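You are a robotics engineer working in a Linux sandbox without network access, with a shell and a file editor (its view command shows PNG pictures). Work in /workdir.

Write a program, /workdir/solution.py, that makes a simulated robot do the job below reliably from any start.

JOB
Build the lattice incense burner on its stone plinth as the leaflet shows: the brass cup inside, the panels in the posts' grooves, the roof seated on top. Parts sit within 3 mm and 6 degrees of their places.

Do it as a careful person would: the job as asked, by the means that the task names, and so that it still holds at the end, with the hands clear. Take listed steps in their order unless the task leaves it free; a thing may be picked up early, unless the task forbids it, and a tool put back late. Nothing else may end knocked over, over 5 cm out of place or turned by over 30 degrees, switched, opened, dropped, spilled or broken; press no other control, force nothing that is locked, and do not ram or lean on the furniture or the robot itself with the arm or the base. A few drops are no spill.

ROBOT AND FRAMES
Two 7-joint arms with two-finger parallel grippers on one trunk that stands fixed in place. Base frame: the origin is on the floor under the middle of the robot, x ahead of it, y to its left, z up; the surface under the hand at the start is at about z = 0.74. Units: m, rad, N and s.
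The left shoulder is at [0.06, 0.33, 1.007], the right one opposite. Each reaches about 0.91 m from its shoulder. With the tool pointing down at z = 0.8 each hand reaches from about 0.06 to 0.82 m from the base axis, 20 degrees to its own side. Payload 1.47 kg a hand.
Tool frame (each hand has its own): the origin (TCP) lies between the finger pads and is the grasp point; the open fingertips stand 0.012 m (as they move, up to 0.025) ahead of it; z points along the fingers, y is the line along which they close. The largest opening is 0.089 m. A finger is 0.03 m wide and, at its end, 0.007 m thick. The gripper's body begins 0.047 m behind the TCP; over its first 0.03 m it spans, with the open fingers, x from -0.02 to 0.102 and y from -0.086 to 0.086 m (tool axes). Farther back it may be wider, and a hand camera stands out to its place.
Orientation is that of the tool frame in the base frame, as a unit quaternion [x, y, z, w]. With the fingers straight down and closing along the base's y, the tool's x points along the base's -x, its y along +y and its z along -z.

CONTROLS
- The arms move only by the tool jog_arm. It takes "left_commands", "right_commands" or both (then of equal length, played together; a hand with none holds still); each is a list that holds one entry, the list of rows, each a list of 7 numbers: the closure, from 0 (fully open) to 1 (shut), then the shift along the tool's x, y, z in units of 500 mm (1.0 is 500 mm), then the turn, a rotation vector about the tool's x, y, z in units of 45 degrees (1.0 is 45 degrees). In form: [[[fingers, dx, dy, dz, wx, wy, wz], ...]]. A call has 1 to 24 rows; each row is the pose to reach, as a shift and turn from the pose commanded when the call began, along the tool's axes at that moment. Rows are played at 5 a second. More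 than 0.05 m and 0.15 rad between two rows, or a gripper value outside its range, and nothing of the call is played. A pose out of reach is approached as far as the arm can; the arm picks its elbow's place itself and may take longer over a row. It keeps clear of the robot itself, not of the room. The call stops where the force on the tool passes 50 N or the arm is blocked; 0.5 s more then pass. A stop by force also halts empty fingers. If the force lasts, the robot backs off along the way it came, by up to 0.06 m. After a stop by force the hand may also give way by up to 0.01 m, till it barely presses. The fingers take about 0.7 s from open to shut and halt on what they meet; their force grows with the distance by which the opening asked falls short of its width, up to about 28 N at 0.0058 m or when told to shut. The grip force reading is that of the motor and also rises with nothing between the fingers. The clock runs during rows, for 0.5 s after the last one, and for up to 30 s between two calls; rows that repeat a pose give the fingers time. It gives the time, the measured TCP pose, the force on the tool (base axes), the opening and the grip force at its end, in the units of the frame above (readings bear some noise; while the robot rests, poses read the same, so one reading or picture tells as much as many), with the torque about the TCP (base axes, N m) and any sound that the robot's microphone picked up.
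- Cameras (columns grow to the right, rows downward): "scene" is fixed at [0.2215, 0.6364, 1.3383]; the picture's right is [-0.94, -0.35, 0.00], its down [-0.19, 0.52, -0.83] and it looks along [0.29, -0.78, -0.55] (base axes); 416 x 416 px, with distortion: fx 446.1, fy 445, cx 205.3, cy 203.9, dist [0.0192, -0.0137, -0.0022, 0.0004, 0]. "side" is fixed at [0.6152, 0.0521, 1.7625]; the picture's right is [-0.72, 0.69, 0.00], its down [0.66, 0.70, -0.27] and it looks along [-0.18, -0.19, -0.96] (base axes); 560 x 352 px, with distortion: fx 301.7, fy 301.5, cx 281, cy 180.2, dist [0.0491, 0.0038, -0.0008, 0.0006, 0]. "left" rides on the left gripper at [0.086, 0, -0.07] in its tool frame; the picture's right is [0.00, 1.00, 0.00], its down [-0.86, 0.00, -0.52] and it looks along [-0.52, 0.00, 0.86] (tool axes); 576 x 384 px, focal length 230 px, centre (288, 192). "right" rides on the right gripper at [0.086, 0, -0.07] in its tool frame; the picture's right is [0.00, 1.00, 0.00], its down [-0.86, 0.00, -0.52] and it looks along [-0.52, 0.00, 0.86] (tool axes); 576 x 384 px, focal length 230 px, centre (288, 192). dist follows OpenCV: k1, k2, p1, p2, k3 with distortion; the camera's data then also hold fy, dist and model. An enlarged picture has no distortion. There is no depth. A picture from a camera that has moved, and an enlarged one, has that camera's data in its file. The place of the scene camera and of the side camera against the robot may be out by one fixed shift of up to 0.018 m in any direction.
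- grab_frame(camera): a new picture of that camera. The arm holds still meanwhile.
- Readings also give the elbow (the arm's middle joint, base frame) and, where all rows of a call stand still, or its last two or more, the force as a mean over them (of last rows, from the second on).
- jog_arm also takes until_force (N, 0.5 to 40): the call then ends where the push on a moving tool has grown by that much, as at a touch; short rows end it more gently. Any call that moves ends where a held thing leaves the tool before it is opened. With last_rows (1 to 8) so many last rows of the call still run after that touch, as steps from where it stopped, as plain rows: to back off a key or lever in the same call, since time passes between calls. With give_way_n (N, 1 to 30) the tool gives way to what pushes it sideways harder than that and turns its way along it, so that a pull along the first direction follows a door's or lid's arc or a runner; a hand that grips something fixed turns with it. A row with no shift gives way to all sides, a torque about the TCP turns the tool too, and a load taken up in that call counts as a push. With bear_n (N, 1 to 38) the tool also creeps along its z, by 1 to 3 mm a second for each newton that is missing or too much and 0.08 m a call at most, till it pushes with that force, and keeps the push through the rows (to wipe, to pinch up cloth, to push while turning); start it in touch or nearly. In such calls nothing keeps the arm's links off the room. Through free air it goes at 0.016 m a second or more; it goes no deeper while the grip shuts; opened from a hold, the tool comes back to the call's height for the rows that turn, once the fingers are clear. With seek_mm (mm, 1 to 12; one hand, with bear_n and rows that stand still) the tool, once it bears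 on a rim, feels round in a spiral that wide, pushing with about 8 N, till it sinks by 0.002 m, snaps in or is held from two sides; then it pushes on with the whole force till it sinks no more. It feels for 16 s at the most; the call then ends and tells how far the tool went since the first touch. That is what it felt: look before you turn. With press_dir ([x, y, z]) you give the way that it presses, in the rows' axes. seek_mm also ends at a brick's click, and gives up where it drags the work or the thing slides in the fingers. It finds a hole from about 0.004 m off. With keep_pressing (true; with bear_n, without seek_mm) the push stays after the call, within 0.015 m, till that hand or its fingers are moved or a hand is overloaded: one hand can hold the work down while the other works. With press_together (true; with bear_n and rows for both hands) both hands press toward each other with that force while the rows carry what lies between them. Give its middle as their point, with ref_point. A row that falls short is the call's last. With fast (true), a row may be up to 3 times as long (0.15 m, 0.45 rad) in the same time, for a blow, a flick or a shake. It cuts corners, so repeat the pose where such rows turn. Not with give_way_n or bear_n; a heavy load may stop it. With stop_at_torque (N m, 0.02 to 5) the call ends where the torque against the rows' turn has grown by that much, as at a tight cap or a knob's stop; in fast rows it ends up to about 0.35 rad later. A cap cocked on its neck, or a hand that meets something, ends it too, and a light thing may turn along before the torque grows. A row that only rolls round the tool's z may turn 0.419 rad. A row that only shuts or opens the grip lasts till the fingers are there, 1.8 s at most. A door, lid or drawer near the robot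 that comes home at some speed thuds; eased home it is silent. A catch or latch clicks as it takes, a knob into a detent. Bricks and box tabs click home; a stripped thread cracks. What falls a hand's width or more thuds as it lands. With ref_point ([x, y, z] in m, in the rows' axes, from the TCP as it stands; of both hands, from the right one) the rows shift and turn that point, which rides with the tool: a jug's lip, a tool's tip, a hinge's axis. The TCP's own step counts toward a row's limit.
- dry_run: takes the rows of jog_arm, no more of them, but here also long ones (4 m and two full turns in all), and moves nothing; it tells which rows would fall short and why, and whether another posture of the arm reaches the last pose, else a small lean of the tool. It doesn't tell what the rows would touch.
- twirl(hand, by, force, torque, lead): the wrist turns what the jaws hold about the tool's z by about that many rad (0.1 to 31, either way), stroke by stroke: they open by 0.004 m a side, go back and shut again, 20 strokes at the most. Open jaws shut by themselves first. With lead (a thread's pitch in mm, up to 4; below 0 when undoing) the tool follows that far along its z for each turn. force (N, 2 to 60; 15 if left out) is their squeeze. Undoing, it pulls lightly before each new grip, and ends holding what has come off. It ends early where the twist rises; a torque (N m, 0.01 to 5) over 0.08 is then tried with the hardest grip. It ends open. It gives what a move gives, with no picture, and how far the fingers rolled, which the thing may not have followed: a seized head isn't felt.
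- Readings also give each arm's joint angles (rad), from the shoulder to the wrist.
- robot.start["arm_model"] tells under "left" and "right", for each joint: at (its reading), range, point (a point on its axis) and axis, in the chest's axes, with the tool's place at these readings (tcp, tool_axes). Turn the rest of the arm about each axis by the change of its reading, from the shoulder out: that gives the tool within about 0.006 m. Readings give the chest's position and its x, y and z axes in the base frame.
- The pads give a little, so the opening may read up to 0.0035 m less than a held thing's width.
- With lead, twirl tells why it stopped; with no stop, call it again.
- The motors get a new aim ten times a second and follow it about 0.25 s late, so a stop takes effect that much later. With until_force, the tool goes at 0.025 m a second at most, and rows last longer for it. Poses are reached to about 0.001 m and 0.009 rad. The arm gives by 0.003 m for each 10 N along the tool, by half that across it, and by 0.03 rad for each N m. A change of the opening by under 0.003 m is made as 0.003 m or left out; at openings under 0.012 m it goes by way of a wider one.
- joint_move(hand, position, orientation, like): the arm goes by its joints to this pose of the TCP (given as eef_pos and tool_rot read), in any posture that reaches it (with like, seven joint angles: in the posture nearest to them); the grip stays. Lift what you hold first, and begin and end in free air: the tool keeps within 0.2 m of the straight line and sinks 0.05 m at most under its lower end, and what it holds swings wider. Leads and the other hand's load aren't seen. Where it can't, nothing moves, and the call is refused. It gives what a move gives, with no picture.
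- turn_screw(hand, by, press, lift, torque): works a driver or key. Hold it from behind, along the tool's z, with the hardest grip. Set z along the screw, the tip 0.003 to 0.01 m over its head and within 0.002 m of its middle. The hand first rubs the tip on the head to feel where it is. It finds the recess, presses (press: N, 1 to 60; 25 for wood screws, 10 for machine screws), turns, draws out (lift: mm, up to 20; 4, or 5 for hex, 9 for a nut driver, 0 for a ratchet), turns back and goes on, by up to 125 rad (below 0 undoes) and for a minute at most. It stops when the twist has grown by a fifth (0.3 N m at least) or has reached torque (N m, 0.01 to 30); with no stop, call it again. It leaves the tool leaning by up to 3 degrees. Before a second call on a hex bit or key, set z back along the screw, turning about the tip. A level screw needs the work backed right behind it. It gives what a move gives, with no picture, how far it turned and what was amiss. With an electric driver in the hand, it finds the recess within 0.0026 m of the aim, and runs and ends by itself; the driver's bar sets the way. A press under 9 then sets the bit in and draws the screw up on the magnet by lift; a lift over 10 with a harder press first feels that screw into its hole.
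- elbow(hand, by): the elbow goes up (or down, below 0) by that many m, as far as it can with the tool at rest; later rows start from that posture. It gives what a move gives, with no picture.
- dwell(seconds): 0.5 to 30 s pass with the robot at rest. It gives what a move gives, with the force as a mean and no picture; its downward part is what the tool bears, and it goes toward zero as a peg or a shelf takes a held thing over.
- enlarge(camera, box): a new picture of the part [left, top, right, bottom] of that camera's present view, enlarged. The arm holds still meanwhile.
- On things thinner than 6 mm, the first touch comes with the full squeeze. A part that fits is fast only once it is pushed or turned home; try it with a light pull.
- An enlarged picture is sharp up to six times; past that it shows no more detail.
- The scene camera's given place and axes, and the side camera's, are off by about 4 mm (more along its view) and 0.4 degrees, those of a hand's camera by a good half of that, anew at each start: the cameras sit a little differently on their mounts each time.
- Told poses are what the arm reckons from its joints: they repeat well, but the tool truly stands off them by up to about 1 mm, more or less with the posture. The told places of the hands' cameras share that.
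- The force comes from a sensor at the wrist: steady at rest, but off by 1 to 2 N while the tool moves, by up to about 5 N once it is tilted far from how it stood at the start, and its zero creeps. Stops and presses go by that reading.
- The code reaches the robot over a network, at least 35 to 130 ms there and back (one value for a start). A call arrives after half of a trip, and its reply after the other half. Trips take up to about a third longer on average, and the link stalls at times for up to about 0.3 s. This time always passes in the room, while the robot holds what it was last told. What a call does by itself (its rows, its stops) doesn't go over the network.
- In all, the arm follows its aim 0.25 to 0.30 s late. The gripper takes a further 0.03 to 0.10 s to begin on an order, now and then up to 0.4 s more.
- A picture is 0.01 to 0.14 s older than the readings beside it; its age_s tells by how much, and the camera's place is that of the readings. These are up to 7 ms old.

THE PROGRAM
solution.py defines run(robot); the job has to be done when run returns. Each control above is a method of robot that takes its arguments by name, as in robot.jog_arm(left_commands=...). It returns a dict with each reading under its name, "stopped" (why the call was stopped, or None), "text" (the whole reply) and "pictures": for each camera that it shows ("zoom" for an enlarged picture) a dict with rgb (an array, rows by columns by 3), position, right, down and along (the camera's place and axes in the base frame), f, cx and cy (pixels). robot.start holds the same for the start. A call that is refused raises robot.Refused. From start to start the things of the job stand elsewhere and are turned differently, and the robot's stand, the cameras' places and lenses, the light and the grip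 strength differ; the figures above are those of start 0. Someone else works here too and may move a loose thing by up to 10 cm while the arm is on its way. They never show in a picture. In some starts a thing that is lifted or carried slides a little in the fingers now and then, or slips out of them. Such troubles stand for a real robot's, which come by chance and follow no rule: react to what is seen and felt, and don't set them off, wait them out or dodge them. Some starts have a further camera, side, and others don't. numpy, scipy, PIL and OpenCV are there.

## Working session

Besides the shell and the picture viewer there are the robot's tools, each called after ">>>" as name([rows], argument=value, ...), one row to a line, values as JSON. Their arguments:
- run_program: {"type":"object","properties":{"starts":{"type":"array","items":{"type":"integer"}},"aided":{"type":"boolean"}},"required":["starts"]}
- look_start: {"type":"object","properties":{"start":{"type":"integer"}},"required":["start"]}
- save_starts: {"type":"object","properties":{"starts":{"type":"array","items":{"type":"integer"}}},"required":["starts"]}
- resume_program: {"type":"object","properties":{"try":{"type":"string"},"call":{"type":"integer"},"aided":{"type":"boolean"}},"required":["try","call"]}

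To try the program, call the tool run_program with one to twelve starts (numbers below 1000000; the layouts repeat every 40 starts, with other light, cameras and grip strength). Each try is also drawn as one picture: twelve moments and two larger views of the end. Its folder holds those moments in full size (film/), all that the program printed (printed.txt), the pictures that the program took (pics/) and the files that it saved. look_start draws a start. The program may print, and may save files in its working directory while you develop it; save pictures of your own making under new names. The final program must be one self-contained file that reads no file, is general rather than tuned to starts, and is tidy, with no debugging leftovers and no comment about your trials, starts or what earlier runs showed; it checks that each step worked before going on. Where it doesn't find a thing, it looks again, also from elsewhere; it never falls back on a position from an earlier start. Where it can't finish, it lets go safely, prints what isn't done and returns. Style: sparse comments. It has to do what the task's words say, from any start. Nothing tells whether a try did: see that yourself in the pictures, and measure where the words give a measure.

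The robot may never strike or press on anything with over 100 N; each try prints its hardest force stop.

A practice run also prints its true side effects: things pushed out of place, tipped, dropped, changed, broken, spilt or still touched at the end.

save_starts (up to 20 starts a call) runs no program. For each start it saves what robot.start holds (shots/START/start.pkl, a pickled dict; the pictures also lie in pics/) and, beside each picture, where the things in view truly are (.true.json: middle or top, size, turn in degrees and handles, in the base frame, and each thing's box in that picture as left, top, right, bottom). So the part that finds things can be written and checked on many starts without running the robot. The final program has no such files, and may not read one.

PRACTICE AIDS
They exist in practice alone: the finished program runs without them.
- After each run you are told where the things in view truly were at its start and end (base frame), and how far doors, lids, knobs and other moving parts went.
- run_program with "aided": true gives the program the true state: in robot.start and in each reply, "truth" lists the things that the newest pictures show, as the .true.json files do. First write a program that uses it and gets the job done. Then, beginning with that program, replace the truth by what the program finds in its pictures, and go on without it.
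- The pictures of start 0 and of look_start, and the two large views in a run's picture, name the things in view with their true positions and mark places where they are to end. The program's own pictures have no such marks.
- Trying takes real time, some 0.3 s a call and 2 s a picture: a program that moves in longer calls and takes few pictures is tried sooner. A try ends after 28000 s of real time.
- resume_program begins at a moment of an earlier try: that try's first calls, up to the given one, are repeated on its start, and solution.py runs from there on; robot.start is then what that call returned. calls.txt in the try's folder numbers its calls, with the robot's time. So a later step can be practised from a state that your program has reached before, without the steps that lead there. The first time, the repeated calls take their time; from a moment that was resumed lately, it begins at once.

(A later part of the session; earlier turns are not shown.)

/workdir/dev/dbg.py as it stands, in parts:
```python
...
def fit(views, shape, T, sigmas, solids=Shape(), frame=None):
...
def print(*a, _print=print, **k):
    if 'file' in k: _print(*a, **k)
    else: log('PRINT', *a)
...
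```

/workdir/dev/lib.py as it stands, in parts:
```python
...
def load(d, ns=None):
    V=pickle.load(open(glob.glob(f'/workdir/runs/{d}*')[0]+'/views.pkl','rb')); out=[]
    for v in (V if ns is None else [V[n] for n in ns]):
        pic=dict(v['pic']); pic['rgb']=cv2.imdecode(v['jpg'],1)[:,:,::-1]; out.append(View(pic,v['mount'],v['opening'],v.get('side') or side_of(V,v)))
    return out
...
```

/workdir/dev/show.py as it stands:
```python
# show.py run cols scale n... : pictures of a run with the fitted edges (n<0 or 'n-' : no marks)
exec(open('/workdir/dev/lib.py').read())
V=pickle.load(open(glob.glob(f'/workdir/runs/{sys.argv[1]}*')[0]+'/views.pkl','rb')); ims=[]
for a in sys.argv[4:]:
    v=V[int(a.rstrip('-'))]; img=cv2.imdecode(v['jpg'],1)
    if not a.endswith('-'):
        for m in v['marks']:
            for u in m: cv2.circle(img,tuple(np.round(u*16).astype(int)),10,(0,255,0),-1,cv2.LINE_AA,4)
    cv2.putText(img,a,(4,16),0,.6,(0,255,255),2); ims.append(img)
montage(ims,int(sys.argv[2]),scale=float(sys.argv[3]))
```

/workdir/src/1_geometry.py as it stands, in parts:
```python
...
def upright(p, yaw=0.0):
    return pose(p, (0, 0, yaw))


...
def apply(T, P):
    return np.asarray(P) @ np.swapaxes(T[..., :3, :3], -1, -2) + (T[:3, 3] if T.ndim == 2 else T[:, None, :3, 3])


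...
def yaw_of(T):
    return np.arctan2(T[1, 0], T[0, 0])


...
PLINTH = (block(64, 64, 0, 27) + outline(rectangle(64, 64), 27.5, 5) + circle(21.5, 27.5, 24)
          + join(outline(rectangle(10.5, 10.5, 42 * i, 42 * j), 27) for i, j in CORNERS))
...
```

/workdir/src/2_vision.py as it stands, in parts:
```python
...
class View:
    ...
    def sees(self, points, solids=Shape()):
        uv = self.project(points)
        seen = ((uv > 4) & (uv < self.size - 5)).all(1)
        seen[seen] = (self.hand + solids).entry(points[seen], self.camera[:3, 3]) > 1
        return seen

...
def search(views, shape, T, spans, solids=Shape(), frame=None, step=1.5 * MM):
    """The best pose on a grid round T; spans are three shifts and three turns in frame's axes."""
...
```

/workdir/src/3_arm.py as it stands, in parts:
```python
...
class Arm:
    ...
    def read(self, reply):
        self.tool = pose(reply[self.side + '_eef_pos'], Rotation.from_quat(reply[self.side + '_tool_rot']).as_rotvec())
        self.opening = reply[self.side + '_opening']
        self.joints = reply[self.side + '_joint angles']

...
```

```bash
cd /workdir; cat dev/dbg.py dev/build.sh dev/ev.py dev/lib.py dev/sum.py; python dev/ev.py 023
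```

```text
# ================= development only
import sys as _sys, time as _time, pickle as _pickle, traceback as _tb
DROPS = {}      # kind name -> how many of them to drop
SALT = 0
STOP_AFTER = None
np.set_printoptions(precision=2, suppress=True, linewidth=200)
_LOG = open('log.txt', 'w'); _N = dict(call=0, pic=0, fit=0, depth=0)
def log(*a): print('%4d' % _N['call'], ' ' * _N['depth'] + ' '.join(str(x) for x in a), file=_LOG); _LOG.flush()
def _p(T): return '(%.1f %.1f %.1f|%.1f %.1f)' % (*(T[:3, 3] * 1e3), np.degrees(yaw_of(T)), np.degrees(lean_of(T)))
_names = {id(v): k for k, v in dict(POST=POST, PANEL=PANEL, CUP=CUP, ROOF=ROOF, PLINTH=PLINTH).items()}
_fit = fit
def fit(views, shape, T, sigmas, solids=Shape(), frame=None):
    R, q = _fit(views, shape, T, sigmas, solids, frame)
    who = _sys._getframe(1).f_code.co_name
    if who in ('<genexpr>', '<listcomp>'): who = _sys._getframe(2).f_code.co_name
    if who not in ('best_of', 'fitted'):
        F = T if frame is None else frame; d = inv(F) @ R @ inv(T) @ F
        log('fit', who, _names.get(id(shape), '?'), 'pic', [v.n for v in views], 'q %.2f' % q, _p(R), 'd', np.r_[d[:3, 3], turn_of(d)] * 1e3)
        _mark(views, shape, R, solids)
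    return R, q
def _mark(views, shape, R, solids):
    for v, P, _t in visible(views, shape, R, solids): v.marks.append(v.project(apply(R, P)))
_vinit = View.__init__; _views = []; _cases = []
def _init(self, picture, mount, opening, side):
    _vinit(self, picture, mount, opening, side); self.n = _N['pic']; _N['pic'] += 1; self.marks = []
    _views.append(dict(n=self.n, jpg=cv2.imencode('.jpg', picture['rgb'][:, :, ::-1], [1, 97])[1], pic={k: v for k, v in picture.items() if k != 'rgb'}, mount=mount, opening=opening, side=side, marks=self.marks, call=_N['call']))
View.__init__ = _init
def _trace(cls, name, show=lambda *a: ''):
    f = getattr(cls, name)
    def g(self, *a, **k):
        log('>', name, show(self, *a)); _N['depth'] += 1
        try: return f(self, *a, **k)
        except Trouble as e: log('! TROUBLE', e); raise
        finally: _N['depth'] -= 1
    setattr(cls, name, g)
_put = Builder.put
def _dropping_put(self, arm, goal):
    name = self.part.name
    if DROPS.get(name, 0) > 0 and self.part.tries == 1 and _N['rng'].random() < (1 if name in ('cup', 'roof') else DROPS[name] / (4 - sum(p.kind is self.part.kind for p in self.members(self.plinth)))):
        DROPS[name] -= 1; f = _N['rng'].uniform(0.1, 1.0); a = arm.aim[:2, 3]; b = (self.plinth.T @ goal @ inv(self.held))[:2, 3]
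        play = arm.play
        def dropping(poses, **o):
            past = [k for k, T in enumerate(poses) if (T[:2, 3] - a) @ (b - a) / norm(b - a) ** 2 >= f]
            if not past: return play(poses, **o)
            del arm.play
            poses = (poses + poses[-1:] * 3)[:past[0] + 3]
            if len(poses) > 24: play(poses[:-24]); poses = poses[-24:]
            c = arm.commands(poses)
            for row in c[arm.side + '_commands'][0][-3:]: row[0] = max(0, 1 - (self.grip.width + .008) / OPEN)
            r = arm.call('jog_arm', **c); arm.read(r); arm.aim = arm.tool
            log('INJECTED DROP', name, '%.2f' % f, _p(arm.tool @ self.held)); raise Trouble('injected')
        arm.play = dropping
    return _put(self, arm, goal)
Builder.put = _dropping_put
for _n in ('sight', 'survey', 'seek', 'read_grooves', 'measure_plinth', 'inspect', 'release', 'let_go', 'set_down', 'move_aside', 'park', 'examine', 'install'):
    if hasattr(Builder, _n): _trace(Builder, _n, lambda s, *a: ' '.join(str(np.round(x.joints, 1)) for x in s.arms))
def _tilt(T): return np.arctan2(T[2, 0], -T[2, 2])
_trace(Builder, 'take', lambda s, part, p: '%s %s %s tilt %.2f slope %.2f twist %.2f stretch %.3f cost %.1f -> %s tilt %.2f' % (p.arm.side, part.name, _p(p.source), _tilt(p.source @ p.grip.T), (p.source @ p.grip.T)[2, 1], p.arm.twist(p.source @ p.grip.T), p.arm.stretch(p.source @ p.grip.T), p.grip.cost, _p(p.goal), _tilt(p.goal @ p.grip.T)))
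_trace(Builder, 'put', lambda s, arm, goal, *a: '%s twist %.2f stretch %.3f' % (_p(s.plinth.T @ goal), arm.twist(s.plinth.T @ goal @ inv(s.held)), arm.stretch(raised(s.plinth.T @ goal @ inv(s.held), s.part.kind.depth))))
_rub = Arm.rub
def _r(self, shift, force): log('> drag rub', self.side, shift * 1e3, 'tilt %.2f' % _tilt(self.aim)); _rub(self, shift, force)
Arm.rub = _r
_best = Builder.best_of
def _b(self, views, shape, *a, **k):
    T, q = _best(self, views, shape, *a, **k); log('best_of', _names.get(id(shape), '?'), 'q %.2f' % q, None if T is None else _p(T), [v.n for v in views]); return T, q
Builder.best_of = _b
def _truth(name, mid):
    c = [t for t in _N.get('truth', []) if name in t['name']]
    if not c: return ''
    t = min(c, key=lambda t: norm(t['centre'] - mid))
    return 'truth minus believed %s yaw %.0f tilt %d' % ((t['centre'] - mid) * 1e3, t['yaw'], t['tilt'])
_spots = Builder.spots; _exam = Builder.examine
def _e(self, part, spot):
    _cases.append(dict(name=part.name, views=_N.get('over', list(range(6))), things=[(t.name, t.T) for t in self.known(part)], first=[(t.name, t.T) for t in self.at_first[1]], area=self.area, guess=part.T, spots=[], call=_N['call']))
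    return _exam(self, part, spot)
Builder.examine = _e
def _s(self, views, part):
    _N['over'] = [v.n for v in views]
    for s in _spots(self, views, part):
        log('SPOT', s * 1e3, _truth(part.name, s)); yield s
Builder.spots = _s
_fp = find_pose
def find_pose(views, shape, clue, spot, solids, guesses):
    t0 = _time.process_time(); r = _fp(views, shape, clue, spot, solids, guesses); _mark(views, shape, r[0], solids)
    _cases[-1]['spots'].append(dict(spot=spot, views=[v.n for v in views], found=r, truth=_N.get('truth')))
    log('POSE', _cases[-1]['name'], [v.n for v in views], _p(r[0]), 'q %.2f filled %.2f' % r[1:], _truth(_cases[-1]['name'], apply(r[0], shape.middle())), '%.0fs' % (_time.process_time() - t0)); return r
find_pose.__name__ = 'fitted'
_play = Arm.play
def _pl(self, poses, **o):
    r = _play(self, poses, **o)
    e = inv(poses[-1]) @ self.tool
    if r or o or norm(e[:3, 3]) > .002 or norm(turn_of(e)) > .02:
        log('move', self.side, o, 'to', _p(poses[-1]), 'err', (self.tool[:3, 3] - poses[-1][:3, 3]) * 1e3, '%.0f mrad' % (norm(turn_of(e)) * 1e3), 'open %.1f' % (self.opening * 1e3), np.round(self.joints, 1) if norm(e[:3, 3]) > .01 and not o else '', (r or '')[:110].replace('the force on the tool changed by as much as was asked', 'TOUCH').split('; the comm')[0])
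    return r
Arm.play = _pl
class _Robot:
    def __init__(s, r): s.r, s.start, s.Refused = r, r.start, r.Refused
    def __getattr__(s, n):
        def f(**k):
            _N['call'] += 1; rep = getattr(s.r, n)(**k)
            if n == 'dry_run':
                if 'short' in rep['text']: log('DRY', rep['text'][:200].replace('\n', ' '))
                return rep
            if n == 'joint_move': log('JOINT_MOVE', k['hand'], np.array(rep[k['hand'] + '_joint angles']))
            for l in rep['text'].split('\n'):
                if l and not l.startswith(('left', 'right', 'chest', 'time', 'truth', 'stopped')) and n == 'jog_arm': log('TEXT', l[:200])
            if rep.get('truth'):
                _N['truth'] = rep['truth']
                if _B and _B[0].held is not None and n == 'enlarge' and k['camera'] == _B[0].arm.side and _sys._getframe(3).f_code.co_name == 'sight':
                    b = _B[0]; T = b.arm.tool @ b.held; s_ = _truth(b.part.name, apply(T, b.part.kind.middle))
                    if s_ != _N.get('tag'): log('TRUTH', b.part.name, s_, _p(T))
                    _N['tag'] = s_
            return rep
        return f
_loc = Builder.locate
def _l(self, arm, part, *a, **k):
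    try: _loc(self, arm, part, *a, **k)
    finally: log('LOCATE', part.name, _truth(part.name, part.middle()), _p(part.T))
Builder.locate = _l
_chk = Builder.check_seat
def _c(self, views, part, rise):
    r = _chk(self, views, part, rise); log('SEAT', part.name, r, 'fault %.2f' % self.fault(part), _truth(part.name, part.middle())); return r
Builder.check_seat = _c
_choose = Builder.choose
def _ch(self, kind):
    if STOP_AFTER and KINDS.index(kind) > [k.name for k in KINDS].index(STOP_AFTER): raise Trouble('dev stop')
    return _choose(self, kind)
Builder.choose = _ch
_run = run; _binit = Builder.__init__; _B = []
def _bi(self, robot): _binit(self, robot); _B.append(self)
Builder.__init__ = _bi
def print(*a, _print=print, **k):
    if 'file' in k: _print(*a, **k)
    else: log('PRINT', *a)
def run(robot):
    t0 = _time.process_time(); _N['rng'] = np.random.default_rng(SALT + int(robot.start['pictures']['scene']['rgb'][::7, ::7].sum()))
    try: _run(_Robot(robot))
    except Exception: log(_tb.format_exc())
    for p in _B[0].parts: log('end', p.name, _p(p.T), p.base is _B[0].plinth and 'fault %.2f' % _B[0].fault(p), 'tries', p.tries)
    log('cpu %.0f' % (_time.process_time() - t0))
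    _pickle.dump(_views, open('views.pkl', 'wb')); _pickle.dump(_cases, open('cases.pkl', 'wb'))
#!/bin/sh
# build.sh final | build.sh ['DROPS = {...}; SALT = 1; STOP_AFTER = "post"']
cd /workdir
if [ "$1" = final ]; then cat src/*.py > solution.py; else cat src/*.py dev/dbg.py > solution.py; echo "$1" >> solution.py; fi
python -c "import ast;ast.parse(open('solution.py').read())"
# recovery story of runs
import sys,glob,re
for d in sorted(sum((glob.glob(f'/workdir/runs/{a}*') for a in sys.argv[1:]),[])):
    print('==',d.split('/')[-1]); last=''; odd=False
    for l in open(d+'/log.txt'):
        l=re.sub(r'\s+',' ',l).strip()
        if 'TROUBLE' in l:
            t=l.split('TROUBLE ')[1]
            if t!=last and t!='injected': print(l[:170])
            last=t; odd=True; continue
        last=''
        if re.search(r'INJECTED|POSE|PRINT|Traceback|Error|SEAT \w+ False',l) or (odd and '> take' in l) or '> drag' in l: print(l.replace('truth minus believed','t-b')[:170])
        if '> inspect' in l: odd=False
import glob, pickle, time, sys, json
exec(''.join(open(f).read() for f in sorted(glob.glob('/workdir/src/*.py'))))
np.set_printoptions(precision=3, suppress=True, linewidth=220)
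def overlay(view, shape, T, solids=Shape(), zoom=1, img=None, col=(0,255,0)):
    if img is None: img = cv2.resize(np.clip(view.image,0,255).astype(np.uint8)[:,:,::-1], None, fx=zoom, fy=zoom, interpolation=cv2.INTER_CUBIC).copy()
    for v, P, _ in visible([view], shape, T, solids):
        for u in (view.project(apply(T, P)) + .5) * zoom - .5: cv2.circle(img, tuple(np.round(u*16).astype(int)), 12, col, -1, cv2.LINE_AA, 4)
    return img
def montage(ims, cols, out='/tmp/m.png', scale=1):
    ims = [cv2.resize(i, (int(576*scale), int(384*scale)), interpolation=cv2.INTER_AREA) for i in ims]
    while len(ims) % cols: ims.append(0*ims[0])
    cv2.imwrite(out, np.vstack([np.hstack(ims[i:i+cols]) for i in range(0, len(ims), cols)]))
import re
def load(d, ns=None):
    V=pickle.load(open(glob.glob(f'/workdir/runs/{d}*')[0]+'/views.pkl','rb')); out=[]
    for v in (V if ns is None else [V[n] for n in ns]):
        pic=dict(v['pic']); pic['rgb']=cv2.imdecode(v['jpg'],1)[:,:,::-1]; out.append(View(pic,v['mount'],v['opening'],v.get('side') or side_of(V,v)))
    return out
def surveyed(d):
    P=[[float(x) for x in re.search(r'\((\S+) (\S+) (\S+)\|(\S+)',l).groups()] for l in open(glob.glob(f'/workdir/runs/{d}*')[0]+'/log.txt') if 'best_of' in l][:5]
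    return [upright(np.array(p[:3])*MM,np.radians(p[3])) for p in P]
SHAPES={'table':TABLETOP,'plinth':PLINTH,'post holder':POST_HOLDER,'panel holder':PANEL_HOLDER,'leaflet':LEAFLET,**{k.name:k.shape for k in KINDS}}
KIND={k.name:k for k in KINDS}
class Fake: pass
def case(d,k):
    """builder with the state of the k-th search of a run"""
    dd=glob.glob(f'/workdir/runs/{d}*')[0]; c=pickle.load(open(dd+'/cases.pkl','rb'))[k]
    r=Fake(); r.start=pickle.load(open('/workdir/shots/%d/start.pkl'%(int(dd.split('start')[1])%40),'rb')); B=Builder(r)
    B.things=[Thing(n,SHAPES[n],T,KIND.get(n)) for n,T in c['things']]; B.plinth=B.things[0]
    part=Thing(c['name'],SHAPES[c['name']],c['guess'],KIND[c['name']]); B.things.append(part); B.parts=[t for t in B.things if t.kind]
    B.area=c['area']; B.at_first=load(d,range(len(c['views']))),[Thing(n,SHAPES[n],T) for n,T in c['first']]
    return B,part,c

def side_of(V,v):
    if not (v['mount']==np.eye(4)).all():
        first=[]
        for w in V:
            if not (w['mount']==np.eye(4)).all() and not any((w['mount']==f).all() for f in first): first.append(w['mount'])
        return 'right' if (v['mount']==first[0]).all() else 'left'
    return 'left' if v['n']<3 else 'right'
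# one line per run: troubles, retries, minimal matches
import sys,glob,re
for d in sorted(sum((glob.glob(f'/workdir/runs/{a}*') for a in sys.argv[1:]),[])):
    L=open(d+'/log.txt').read().split('\n'); ev=[]; cur=''; n=0; last=''
    for l in L:
        m=re.search(r'> take (\w)\w+ (\w+)',l)
        if m: cur=m[2]
        if '> put' in l: n=0
        if '> sight' in l:
            n+=1
            if n>3 and n%2==0: ev.append(f'retry-{cur}@{l[:4].strip()}')
        if 'TROUBLE' in l:
            t=l.split('TROUBLE ')[1]
            if t!=last: ev.append(f'[{cur}@{l[:4].strip()}: '+re.sub(r'the |stopped in row.*?\): |; the comm.*|; comm.*','',t)[:50]+']')
            last=t
        elif '>' in l: last=''
        if 'Traceback' in l: ev.append('CRASH')
    ends=[l for l in L if ' end ' in l]; f=[float(x) for l in ends for x in re.findall(r'fault ([\d.]+)',l)]
    print(d.split('/')[-1],'placed',len(f),'worst %.2f'%max(f,default=0),L[-2].split()[0],'calls',' '.join(L[-2].split()[1:]),' '.join(ev))
== 023_start18
45 INJECTED DROP cup 0.93 (639.4 110.7 795.2|-0.0 0.2)
82 POSE cup [24, 25, 26, 27, 28] (618.6 105.6 768.0|-62.7 0.6) q 0.84 filled 0.72 t-b [ 0.36 -0.47 0.48] yaw 14 tilt 0 2s
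85 > take left cup (618.6 105.5 768.0|87.7 0.0) tilt 0.10 slope -0.00 twist -0.18 stretch 0.503 cost 0.0 -> (639.3 110.6 761.8|90.0 0.0) tilt 0.10
168 INJECTED DROP post 0.17 (661.9 188.6 887.8|142.2 0.0)
205 POSE post [70, 71, 72, 73, 74] (590.8 241.0 750.2|-89.0 70.2) q 0.73 filled 0.93 t-b [ 0.56 -0.5 0.5 ] yaw -90 tilt 70 3s
208 > take left post (590.8 241.0 751.1|-89.0 70.2) tilt -0.12 slope 0.19 twist -0.83 stretch 0.568 cost 0.5 -> (585.7 -6.1 740.0|-30.0 0.0) tilt 1.10
240 POSE post [78, 79, 80, 81, 82] (586.5 -6.5 739.6|-30.5 0.1) q 0.83 filled 0.90 t-b [ 0.49 -0.53 0.4 ] yaw -30 tilt 0 3s
242 > take left post (586.5 -6.5 740.0|-30.5 0.0) tilt 0.10 slope -0.00 twist -1.53 stretch 0.553 cost 0.0 -> (680.9 68.5 749.7|90.0 0.0) tilt 0.10
290 INJECTED DROP post 0.32 (628.6 213.8 877.9|-3.4 0.2)
327 POSE post [107, 108, 109, 110, 111] (642.2 287.7 759.5|-4.5 0.4) q 0.73 filled 0.56 t-b [0.11 0.16 0.48] yaw -4 tilt 0 3s
330 > take left post (641.9 287.8 759.5|-4.5 0.0) tilt 0.10 slope 0.00 twist 1.57 stretch 0.516 cost 0.0 -> (596.8 152.2 749.9|-90.0 0.0) tilt 0.10
455 INJECTED DROP panel 0.27 (624.2 -38.6 871.9|-175.3 0.1)
491 POSE panel [169, 170, 171, 172, 173] (538.1 -22.3 751.1|62.1 78.8) q 0.86 filled 0.77 t-b [ 0. -0.56 0.81] yaw 62 tilt 101 2s
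496 > take right panel (538.1 -22.3 751.8|62.1 78.8) tilt -0.27 slope 0.26 twist -0.98 stretch 0.627 cost 2.3 -> (596.9 110.2 767.1|90.0 0.0) tilt 1.10
620 INJECTED DROP roof 0.33 (598.5 214.7 884.5|3.3 0.2)
657 POSE roof [231, 232, 233, 234, 235] (584.1 261.4 749.9|101.7 10.0) q 0.77 filled 0.86 t-b [ 1.01 -0.58 1.09] yaw -78 tilt 10 3s
660 > take left roof (584.1 261.4 751.3|101.7 10.0) tilt 0.11 slope -0.17 twist -1.23 stretch 0.397 cost 0.0 -> (639.2 110.4 846.1|180.0 0.0) tilt 0.10
== 023_start19
30 ! TROUBLE the kit was not found
30 PRINT Not finished: the kit was not found. Not in place: any part.
== 023_start22
45 INJECTED DROP cup 0.31 (597.0 30.1 795.7|0.2 0.1)
81 POSE cup [24, 25, 26, 27, 28] (573.5 -22.5 740.8|-10.6 0.6) q 0.91 filled 0.85 t-b [-0.36 -0.53 -0.33] yaw -162 tilt 0 2s
85 > take left cup (573.4 -22.5 740.0|7.1 0.0) tilt 0.10 slope -0.00 twist 0.20 stretch 0.523 cost 0.0 -> (639.8 109.9 761.8|0.0 0.0) tilt 0.10
96 ! TROUBLE the left arm stopped in row 6 (left hand): the held thing left the tool; the commanded pose is now the measured one
133 POSE cup [38, 39, 40, 41, 42] (606.2 38.7 755.4|-156.8 59.3) q 0.84 filled 0.89 t-b [-0.27 0.24 0.69] yaw -174 tilt 60 2s
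136 > take left cup (606.2 38.7 756.3|90.4 59.3) tilt -0.31 slope 0.00 twist -1.03 stretch 0.602 cost 0.0 -> (640.1 109.7 761.9|150.0 0.0) tilt 0.73
184 INJECTED DROP post 0.86 (681.1 151.6 877.4|179.9 0.4)
221 POSE post [68, 69, 70, 71, 72] (749.7 163.1 748.5|-137.1 89.9) q 0.75 filled 0.94 t-b [-0.03 0.52 1.44] yaw 43 tilt 90 3s
224 > take left post (749.7 163.1 750.0|-137.1 90.0) tilt -0.00 slope 0.00 twist -0.65 stretch 0.570 cost 0.5 -> (602.3 252.3 750.0|-90.0 90.0) tilt 0.00
255 POSE post [76, 77, 78, 79, 80] (602.0 252.2 748.7|-90.1 90.1) q 0.82 filled 0.95 t-b [-0.01 0.67 1.35] yaw 90 tilt 90 3s
256 > take left post (500.0 252.5 750.0|92.9 90.0) tilt -0.47 slope 0.00 twist 0.15 stretch 0.549 cost 0.5 -> (541.3 -27.7 740.0|150.0 0.0) tilt 1.10
288 POSE post [83, 84, 85, 86, 87] (541.9 -26.7 740.5|150.0 0.1) q 0.82 filled 0.91 t-b [ 0.04 -1.35 -0.54] yaw 150 tilt 0 3s
294 > take left post (542.0 -26.6 740.0|150.0 0.0) tilt 0.10 slope 0.00 twist 0.11 stretch 0.503 cost 0.0 -> (681.9 67.7 749.8|90.0 0.0) tilt 0.10
413 INJECTED DROP post 0.79 (597.7 151.7 796.5|-89.8 0.3)
450 POSE post [144, 145, 146, 147, 148] (616.1 195.0 739.2|-92.6 0.2) q 0.73 filled 0.89 t-b [-0.16 -0.13 0.81] yaw -91 tilt 0 3s
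453 > take left post (616.2 195.1 740.0|-92.6 0.0) tilt 0.10 slope 0.00 twist 0.19 stretch 0.477 cost 0.0 -> (597.6 151.6 749.4|-90.0 0.0) tilt 0.10
542 INJECTED DROP panel 0.92 (640.0 67.7 879.0|179.9 0.2)
579 POSE panel [190, 191, 192, 193, 194] (648.5 52.4 767.3|176.3 2.7) q 0.74 filled 0.59 t-b [0.3 0.71 1.29] yaw -4 tilt 3 2s
582 > take left panel (648.7 54.3 767.2|176.3 0.0) tilt -0.00 slope 0.00 twist 0.37 stretch 0.578 cost 0.0 -> (640.0 67.6 767.6|-180.0 0.0) tilt 0.00
709 INJECTED DROP roof 0.40 (616.6 223.2 885.1|0.9 0.2)
746 POSE roof [252, 253, 254, 255, 256] (596.9 285.0 742.9|-178.9 12.4) q 0.29 filled 0.83 t-b [ 3.33 -6.39 -2.7 ] yaw -172 tilt 0 2s
755 POSE roof [257, 258] (597.0 278.2 762.8|26.8 108.5) q 0.19 filled 0.91 t-b [-16.82 26.54 15.61] yaw -172 tilt 0 1s
766 POSE roof [259, 260, 261] (607.2 261.3 804.5|-41.2 108.2) q 0.18 filled 0.95 t-b [ 11.93 3.24 -26.27] yaw -172 tilt 0 2s
781 POSE roof [262, 263, 264, 265, 266] (599.2 306.4 783.0|8.1 130.3) q 0.23 filled 0.75 t-b [ 5.26 -43.43 5.05] yaw -172 tilt 0 3s
781 ! TROUBLE the roof was not found again
781 PRINT Not finished: the roof was not found again. Not in place: roof.
== 023_start24
41 ! TROUBLE the cup is not where it was
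74 POSE cup [24, 25, 26, 27] (437.1 -270.4 739.8|-134.4 1.1) q 0.91 filled 0.95 t-b [-0.86 -0.7 0.68] yaw 176 tilt 0 2s
78 > take left cup (436.9 -270.3 740.0|-14.4 0.0) tilt 0.10 slope -0.00 twist 0.24 stretch 0.609 cost 0.0 -> (540.8 -39.1 763.1|0.1 0.0) tilt 0.10
90 ! TROUBLE the left arm stopped in row 6 (left hand): the held thing left the tool; the commanded pose is now the measured one
126 POSE cup [37, 38, 39, 40, 41] (496.8 -149.6 740.1|14.2 1.6) q 0.89 filled 0.93 t-b [-0.5 -0.5 0.43] yaw -131 tilt 0 2s
129 > take right cup (496.5 -149.5 740.0|-9.5 0.0) tilt 0.10 slope 0.00 twist 0.49 stretch 0.375 cost 0.0 -> (540.9 -39.0 762.8|-29.9 0.0) tilt 0.10
181 INJECTED DROP post 0.81 (582.9 3.1 876.7|180.0 0.2)
218 POSE post [67, 68, 69, 70, 71] (596.5 76.8 841.4|-71.8 179.9) q 0.82 filled 0.87 t-b [-0.52 -0.82 0.59] yaw -161 tilt 0 3s
223 > take left post (596.5 76.8 740.0|-161.8 0.0) tilt 0.10 slope -0.00 twist 0.76 stretch 0.504 cost 0.0 -> (582.3 2.8 751.1|-179.9 0.0) tilt 0.10
308 INJECTED DROP post 0.71 (508.7 -54.9 876.7|-0.0 0.1)
345 POSE post [113, 114, 115, 116, 117] (569.5 11.7 867.0|95.1 160.9) q 0.76 filled 0.65 t-b [ 0.14 -0.24 0.19] yaw 5 tilt 19 3s
350 > take left post (536.2 8.8 770.6|5.1 19.1) tilt 0.17 slope -0.00 twist 0.67 stretch 0.480 cost 0.5 -> (410.5 -165.0 740.0|-60.0 0.0) tilt 0.50
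379 POSE post [121, 122, 123, 124] (411.0 -164.1 739.9|-59.9 0.2) q 0.82 filled 0.90 t-b [ 0.18 -0.97 0.07] yaw -60 tilt 0 2s
381 > take left post (410.8 -164.0 740.0|-59.9 0.0) tilt 0.10 slope -0.00 twist -0.09 stretch 0.510 cost 0.0 -> (498.5 -80.9 751.0|0.1 0.0) tilt 0.10
430 ! TROUBLE the left arm stopped in row 7 (left hand): the held thing left the tool; the commanded pose is now the measured one
467 POSE post [149, 150, 151, 152, 153] (552.8 83.7 739.6|-91.5 0.1) q 0.79 filled 0.84 t-b [ 0.23 -0.77 0.44] yaw -91 tilt 0 3s
472 > take left post (552.8 83.8 740.0|-91.5 0.0) tilt 0.10 slope 0.00 twist 0.44 stretch 0.457 cost 0.0 -> (498.3 2.9 750.5|-89.9 0.0) tilt 0.10
598 INJECTED DROP panel 0.27 (556.2 -155.9 883.3|-135.5 0.1)
634 POSE panel [211, 212, 213, 214, 215] (578.8 -102.5 770.6|177.6 91.6) q 0.85 filled 0.63 t-b [-0.12 -0.08 -0.47] yaw -2 tilt 89 2s
637 > take right panel (578.8 -102.5 769.5|177.6 90.0) tilt -0.00 slope -0.00 twist -1.93 stretch 0.468 cost 2.2 -> (444.5 -255.7 742.5|-60.0 90.0) tilt 0.00
664 POSE panel [219, 220, 221, 222] (444.1 -255.4 742.2|-60.5 89.8) q 0.88 filled 0.77 t-b [-0.2 -0.06 -0.27] yaw 120 tilt 90 2s
666 > take left panel (516.3 -214.5 742.5|-60.5 90.0) tilt -0.57 slope 0.00 twist -1.65 stretch 0.627 cost 2.3 -> (498.7 -39.1 768.4|90.1 0.0) tilt 1.00
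757 INJECTED DROP roof 0.26 (507.6 11.4 884.4|-0.4 0.5)
794 POSE roof [263, 264, 265, 266, 267] (529.7 107.4 787.7|-97.5 141.7) q 0.83 filled 0.92 t-b [-0.25 -0.49 0.41] yaw -8 tilt 142 3s
799 > take left roof (529.7 107.4 793.8|-97.5 141.7) tilt 0.00 slope 0.79 twist 0.19 stretch 0.429 cost 0.5 -> (395.6 -236.4 776.0|-30.0 35.5) tilt 0.00
829 POSE roof [271, 272, 273, 274] (400.3 -238.5 739.1|59.9 0.2) q 0.79 filled 0.88 t-b [-0.25 -0.47 0.39] yaw -120 tilt 0 2s
831 > take left roof (400.3 -238.5 740.0|59.9 0.0) tilt 0.10 slope -0.00 twist -0.28 stretch 0.564 cost 0.0 -> (540.9 -39.1 846.8|90.0 0.0) tilt 0.10
== 023_start25
46 INJECTED DROP cup 0.71 (648.9 4.0 865.6|25.6 0.3)
82 POSE cup [24, 25, 26, 27, 28] (715.5 -69.1 739.5|-99.0 0.1) q 0.86 filled 0.73 t-b [ 0.54 -0.89 1.05] yaw -4 tilt 180 2s
87 > take right cup (715.5 -69.1 740.0|-79.4 0.0) tilt 0.10 slope 0.00 twist -0.19 stretch 0.606 cost 0.0 -> (639.8 59.7 761.4|-59.9 0.0) tilt 0.10
134 ! TROUBLE the left arm stopped in row 5 (left hand): the held thing left the tool; the commanded pose is now the measured one
171 POSE post [54, 55, 56, 57, 58] (699.0 376.3 744.2|-114.5 0.2) q 0.74 filled 0.53 t-b [0.14 0.71 1.77] yaw -114 tilt 0 3s
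174 > take left post (698.9 376.3 744.2|-114.5 0.0) tilt 0.10 slope 0.00 twist 1.07 stretch 0.558 cost 0.0 -> (681.7 101.5 749.4|-179.9 0.0) tilt 0.10
223 INJECTED DROP post 0.23 (652.8 99.5 887.3|119.3 0.4)
260 POSE post [84, 85, 86, 87, 88] (633.5 144.2 840.6|-133.8 179.9) q 0.81 filled 0.93 t-b [ 0.37 -0.2 1.38] yaw 137 tilt 0 3s
263 > take left post (633.6 144.2 740.0|136.2 0.0) tilt 0.10 slope -0.00 twist -0.45 stretch 0.509 cost 0.0 -> (681.9 17.6 749.7|90.1 0.0) tilt 0.10
348 INJECTED DROP post 0.90 (598.1 101.1 795.3|-90.0 0.2)
354 ! TROUBLE the left arm stopped in row 3 (left hand): the held thing left the tool; the commanded pose is now the measured one
354 PRINT Not finished: the left arm stopped in row 3 (left hand): the held thing left the tool; the commanded pose is now the measured one. Not in place: roof, post, pan
== 023_start27
45 INJECTED DROP cup 0.61 (639.9 59.4 795.3|-0.1 0.2)
82 POSE cup [24, 25, 26, 27, 28] (594.3 82.1 766.7|58.4 1.7) q 0.78 filled 0.90 t-b [0.06 1.79 1.76] yaw -151 tilt 0 2s
85 > take left cup (593.9 82.2 766.7|-18.7 0.0) tilt 0.10 slope 0.00 twist 0.11 stretch 0.490 cost 0.0 -> (639.6 59.3 761.7|-29.9 0.0) tilt 0.10
205 INJECTED DROP post 0.21 (663.6 148.8 877.9|-34.0 0.2)
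242 POSE post [86, 87, 88, 89, 90] (692.6 211.7 739.4|-49.4 0.4) q 0.66 filled 0.85 t-b [0.51 1.02 0.59] yaw -50 tilt 0 3s
245 > take left post (692.5 212.0 740.0|-49.4 0.0) tilt 0.10 slope 0.00 twist -0.68 stretch 0.552 cost 0.0 -> (597.4 16.8 749.8|0.1 0.0) tilt 0.10
294 INJECTED DROP post 0.70 (605.0 128.1 795.3|-87.9 0.2)
331 POSE post [116, 117, 118, 119, 120] (623.3 197.6 739.2|-84.4 0.5) q 0.66 filled 0.91 t-b [0.38 1.1 0.85] yaw -83 tilt 0 3s
334 > take left post (623.6 197.9 740.0|-84.4 0.0) tilt 0.10 slope 0.00 twist 0.33 stretch 0.484 cost 0.0 -> (597.1 100.7 749.2|-89.9 0.0) tilt 0.10
383 INJECTED DROP panel 0.89 (682.3 59.8 884.7|90.3 0.3)
420 POSE panel [146, 147, 148, 149, 150] (623.5 40.6 796.2|70.9 48.5) q 0.36 filled 0.47 t-b [ 2.13 1.8 -6.71] yaw -103 tilt 58 2s
431 POSE panel [151, 152, 153] (621.0 39.7 796.5|77.4 58.2) q 0.73 filled 0.57 t-b [ 0.95 0.05 -1.39] yaw -103 tilt 58 2s
433 PRINT Not finished: the panel can not be gripped where it lies. Not in place: roof, panel, panel, panel, panel.
```

```bash
cd /workdir; cat runs/023_start19/log.txt | cut -c1-200; ls runs/023_start19; python dev/show.py 023_start19 3 0.8 0 1 2 3 4 5 6 7 8 9 10 11
```

```text
   0 > survey [-0.7 -0.2 -0.1  2.2 -0.   1.2  2.3] [ 1.5 -0.4 -0.9  2.  -0.3  1.4 -2.4]
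  16  best_of PLINTH q 0.43 (694.1 55.9 740.0|-0.2 0.0) [0, 1, 2, 3, 4, 5]
  30  best_of PLINTH q 0.38 (689.1 64.9 740.0|-0.1 0.0) [0, 1, 2, 3, 4, 5, 6, 7, 8, 9, 10, 11]
  30  ! TROUBLE the kit was not found
  30 PRINT Not finished: the kit was not found. Not in place: any part.
  30 > park [-0.4 -0.1 -0.3  1.9  0.2  1.1 -0.7] [ 0.6 -0.4 -0.1  2.3 -0.3  0.9  0.7]
  33  JOINT_MOVE left [-0.92 -0.09  0.23  1.89  0.23  1.11 -0.77]
  33 > park [-0.9 -0.1  0.2  1.9  0.2  1.1 -0.8] [ 0.6 -0.4 -0.1  2.3 -0.3  0.9  0.7]
  36  JOINT_MOVE right [-0.92 -0.09  0.23  1.89  0.24  1.11 -0.77]
  36 cpu 5
calls.txt
cases.pkl
film
film.png
log.txt
pics
printed.txt
solution.py
views.pkl
```

View /tmp/m.png

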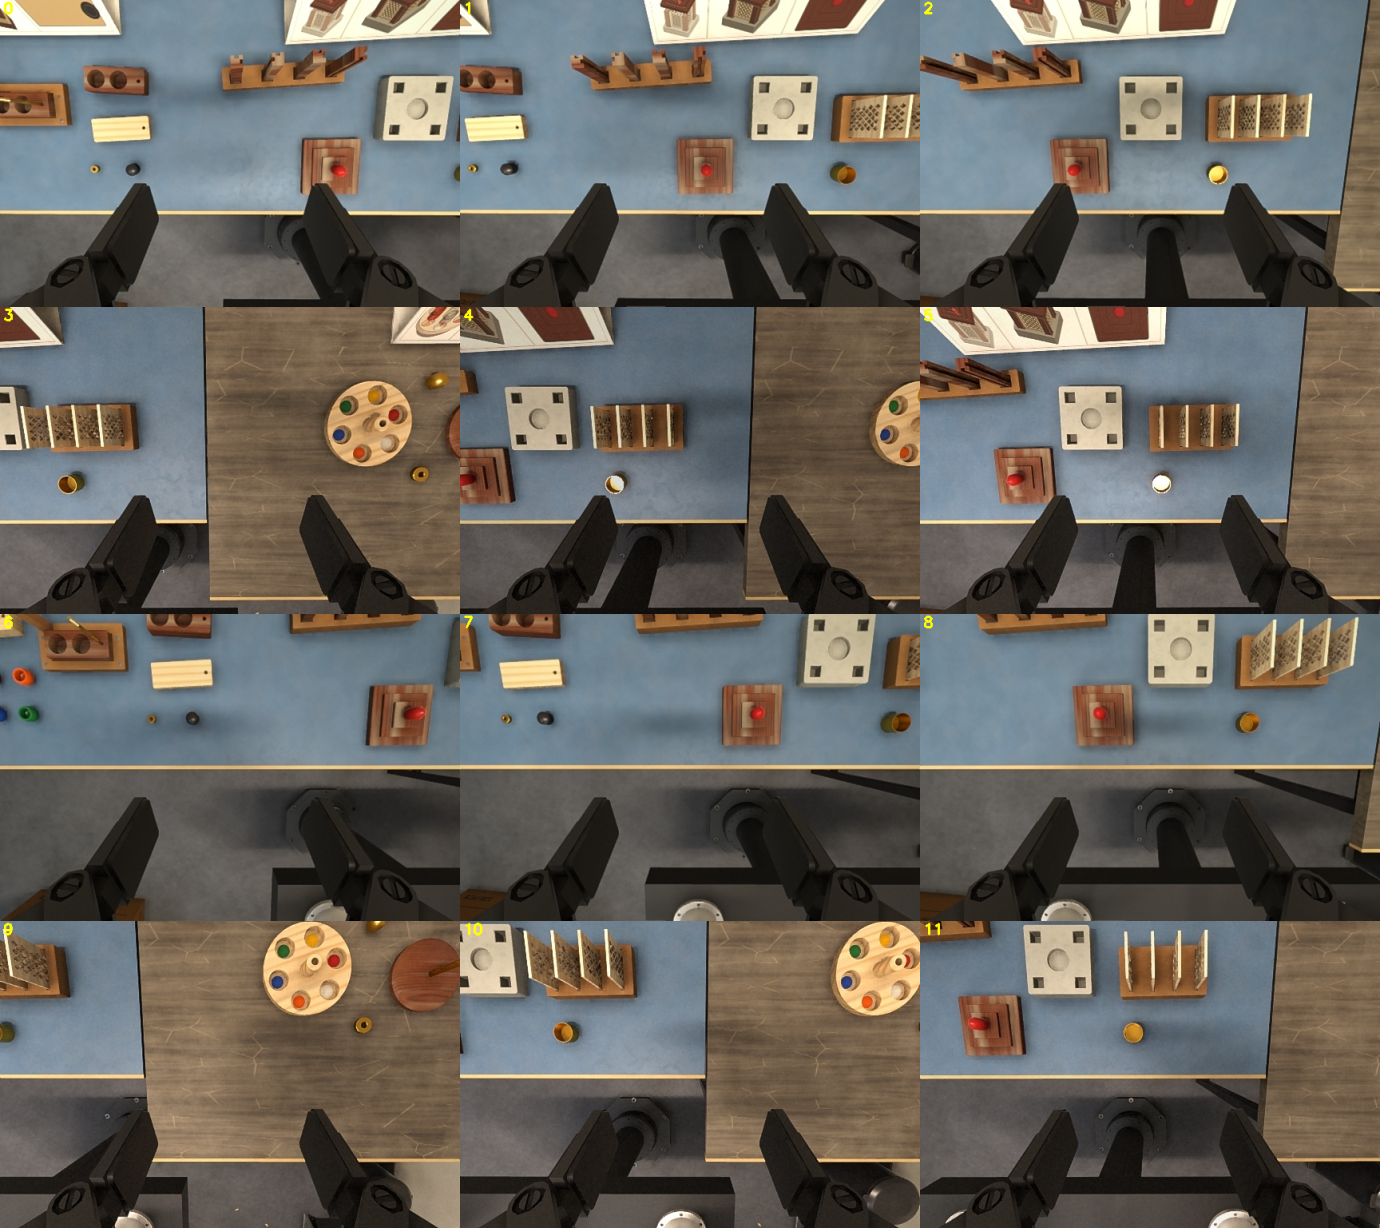

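```bash
cd /workdir; cat > dev/s1.py <<'E'
exec(open('/workdir/dev/lib.py').read())
V=load('023_start19')
T0=upright((.692,.060,.74),0)
for n,v in enumerate(V):
    if v.sees(apply(T0,PLINTH.points)).mean()<.5: continue
    T=search([v],PLINTH,T0,(.015,.015,0,0,0,.03))
    T,q=fit([v],PLINTH,T,(.003,.003,0,0,0,.05))
    print(n,v.side,T[:3,3]*1e3,np.degrees(yaw_of(T)),q)
E
python dev/s1.py; cat shots/19/pics/000_scene.true.json | python -c "
import json,sys
for t in json.load(sys.stdin) if True else []: print(t)" | head -20; grep -h "best_of PLINTH" runs/02[0-3]*/log.txt | awk '{print $5}' | sort | tr '\n' ' '
```

```text
0 left [695.069  49.574 740.   ] -0.0743551341917638 0.8484527924645657
1 left [694.71   54.968 740.   ] 0.035311973885428005 0.9017539733656711
2 left [694.097  58.406 740.   ] 0.05023891615974321 0.9235937360835362
4 right [688.635  64.758 740.   ] 0.06694234652016413 0.9250726730609372
5 right [689.173  62.262 740.   ] 0.06979464542607072 0.9274060971596916
7 left [697.264  52.617 740.   ] 0.12227570186293495 0.8656713258335672
8 left [696.339  57.348 740.   ] -0.38531839550394575 0.8819106347463743
10 right [689.47   65.209 740.   ] -0.10139803610091111 0.9083355259136461
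11 right [690.234  62.832 740.   ] 0.05847004537334619 0.9260623559344172
time_s
things
0.38 0.43 0.53 0.63 0.64 0.66 0.66 0.66 0.67 0.67 0.69 0.73 0.76 0.77 0.77 0.78 0.79 0.85 0.88 0.88 0.89 0.89 0.89 
```

```bash
cd /workdir; python dev/show.py 023_start22 3 0.8 252 253 254 255 256 262; cat dev/k4.py; grep -n "SPOT\|POSE" runs/023_start22/log.txt | tail -8 | cut -c1-200
```

```text
# re-run the finder on stored cases
exec(open('/workdir/dev/lib.py').read())
from multiprocessing import Pool
def job(a):
    d,k=a; B,part,c=case(d,k); sp=c['spots'][0]; V=load(d,sp['views'])
    s=next(B.spots(load(d,c['views']),part))
    T,q,f=find_pose(V,part.shape,B.colours.clue(V,[B.table,*B.known(part)],part.name,-0.3),sp['spot'],B.world(part),[part.T])
    m=apply(T,part.kind.middle); t=min([t for t in sp['truth'] if part.name in t['name'] and 'holder' not in t['name']] or [dict(centre=np.nan,tilt=0)],key=lambda t:norm(t['centre']-m))
    return '%s %d %s spot err %.0f q %.2f f %.2f err %s lean %.0f true %d'%(d,k,part.name,norm(s-t['centre'])*1e3,q,f,np.round((m-t['centre'])*1e3,1),np.degrees(lean_of(T)),t['tilt'])
jobs=[]
for dd in sorted(sum((glob.glob(f'/workdir/runs/{a}*') for a in sys.argv[1:]),[])):
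    seen=[]
    for k,c in enumerate(pickle.load(open(dd+'/cases.pkl','rb'))):
        if c['spots'] and not any(norm(c['spots'][0]['spot']-x)<.02 for x in seen): jobs.append((dd.split('/')[-1],k)); seen.append(c['spots'][0]['spot'])
with Pool(4) as p: print('\n'.join(p.map(job,jobs)))
502: 579   POSE panel [190, 191, 192, 193, 194] (648.5 52.4 767.3|176.3 2.7) q 0.74 filled 0.59 truth minus believed [0.3  0.71 1.29] yaw -4 tilt 3 2s
694: 730  SPOT [559.29 262.31 743.  ] truth minus believed [40.71 22.69 26.  ] yaw -172 tilt 0
696: 746   POSE roof [252, 253, 254, 255, 256] (596.9 285.0 742.9|-178.9 12.4) q 0.29 filled 0.83 truth minus believed [ 3.33 -6.39 -2.7 ] yaw -172 tilt 0 2s
697: 746  SPOT [631.29 292.31 743.  ] truth minus believed [-31.29  -7.31  26.  ] yaw -172 tilt 0
702: 755   POSE roof [257, 258] (597.0 278.2 762.8|26.8 108.5) q 0.19 filled 0.91 truth minus believed [-16.82  26.54  15.61] yaw -172 tilt 0 1s
703: 755  SPOT [583.29 268.31 809.  ] truth minus believed [ 16.71  16.69 -40.  ] yaw -172 tilt 0
707: 766   POSE roof [259, 260, 261] (607.2 261.3 804.5|-41.2 108.2) q 0.18 filled 0.95 truth minus believed [ 11.93   3.24 -26.27] yaw -172 tilt 0 2s
709: 781   POSE roof [262, 263, 264, 265, 266] (599.2 306.4 783.0|8.1 130.3) q 0.23 filled 0.75 truth minus believed [  5.26 -43.43   5.05] yaw -172 tilt 0 3s
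```

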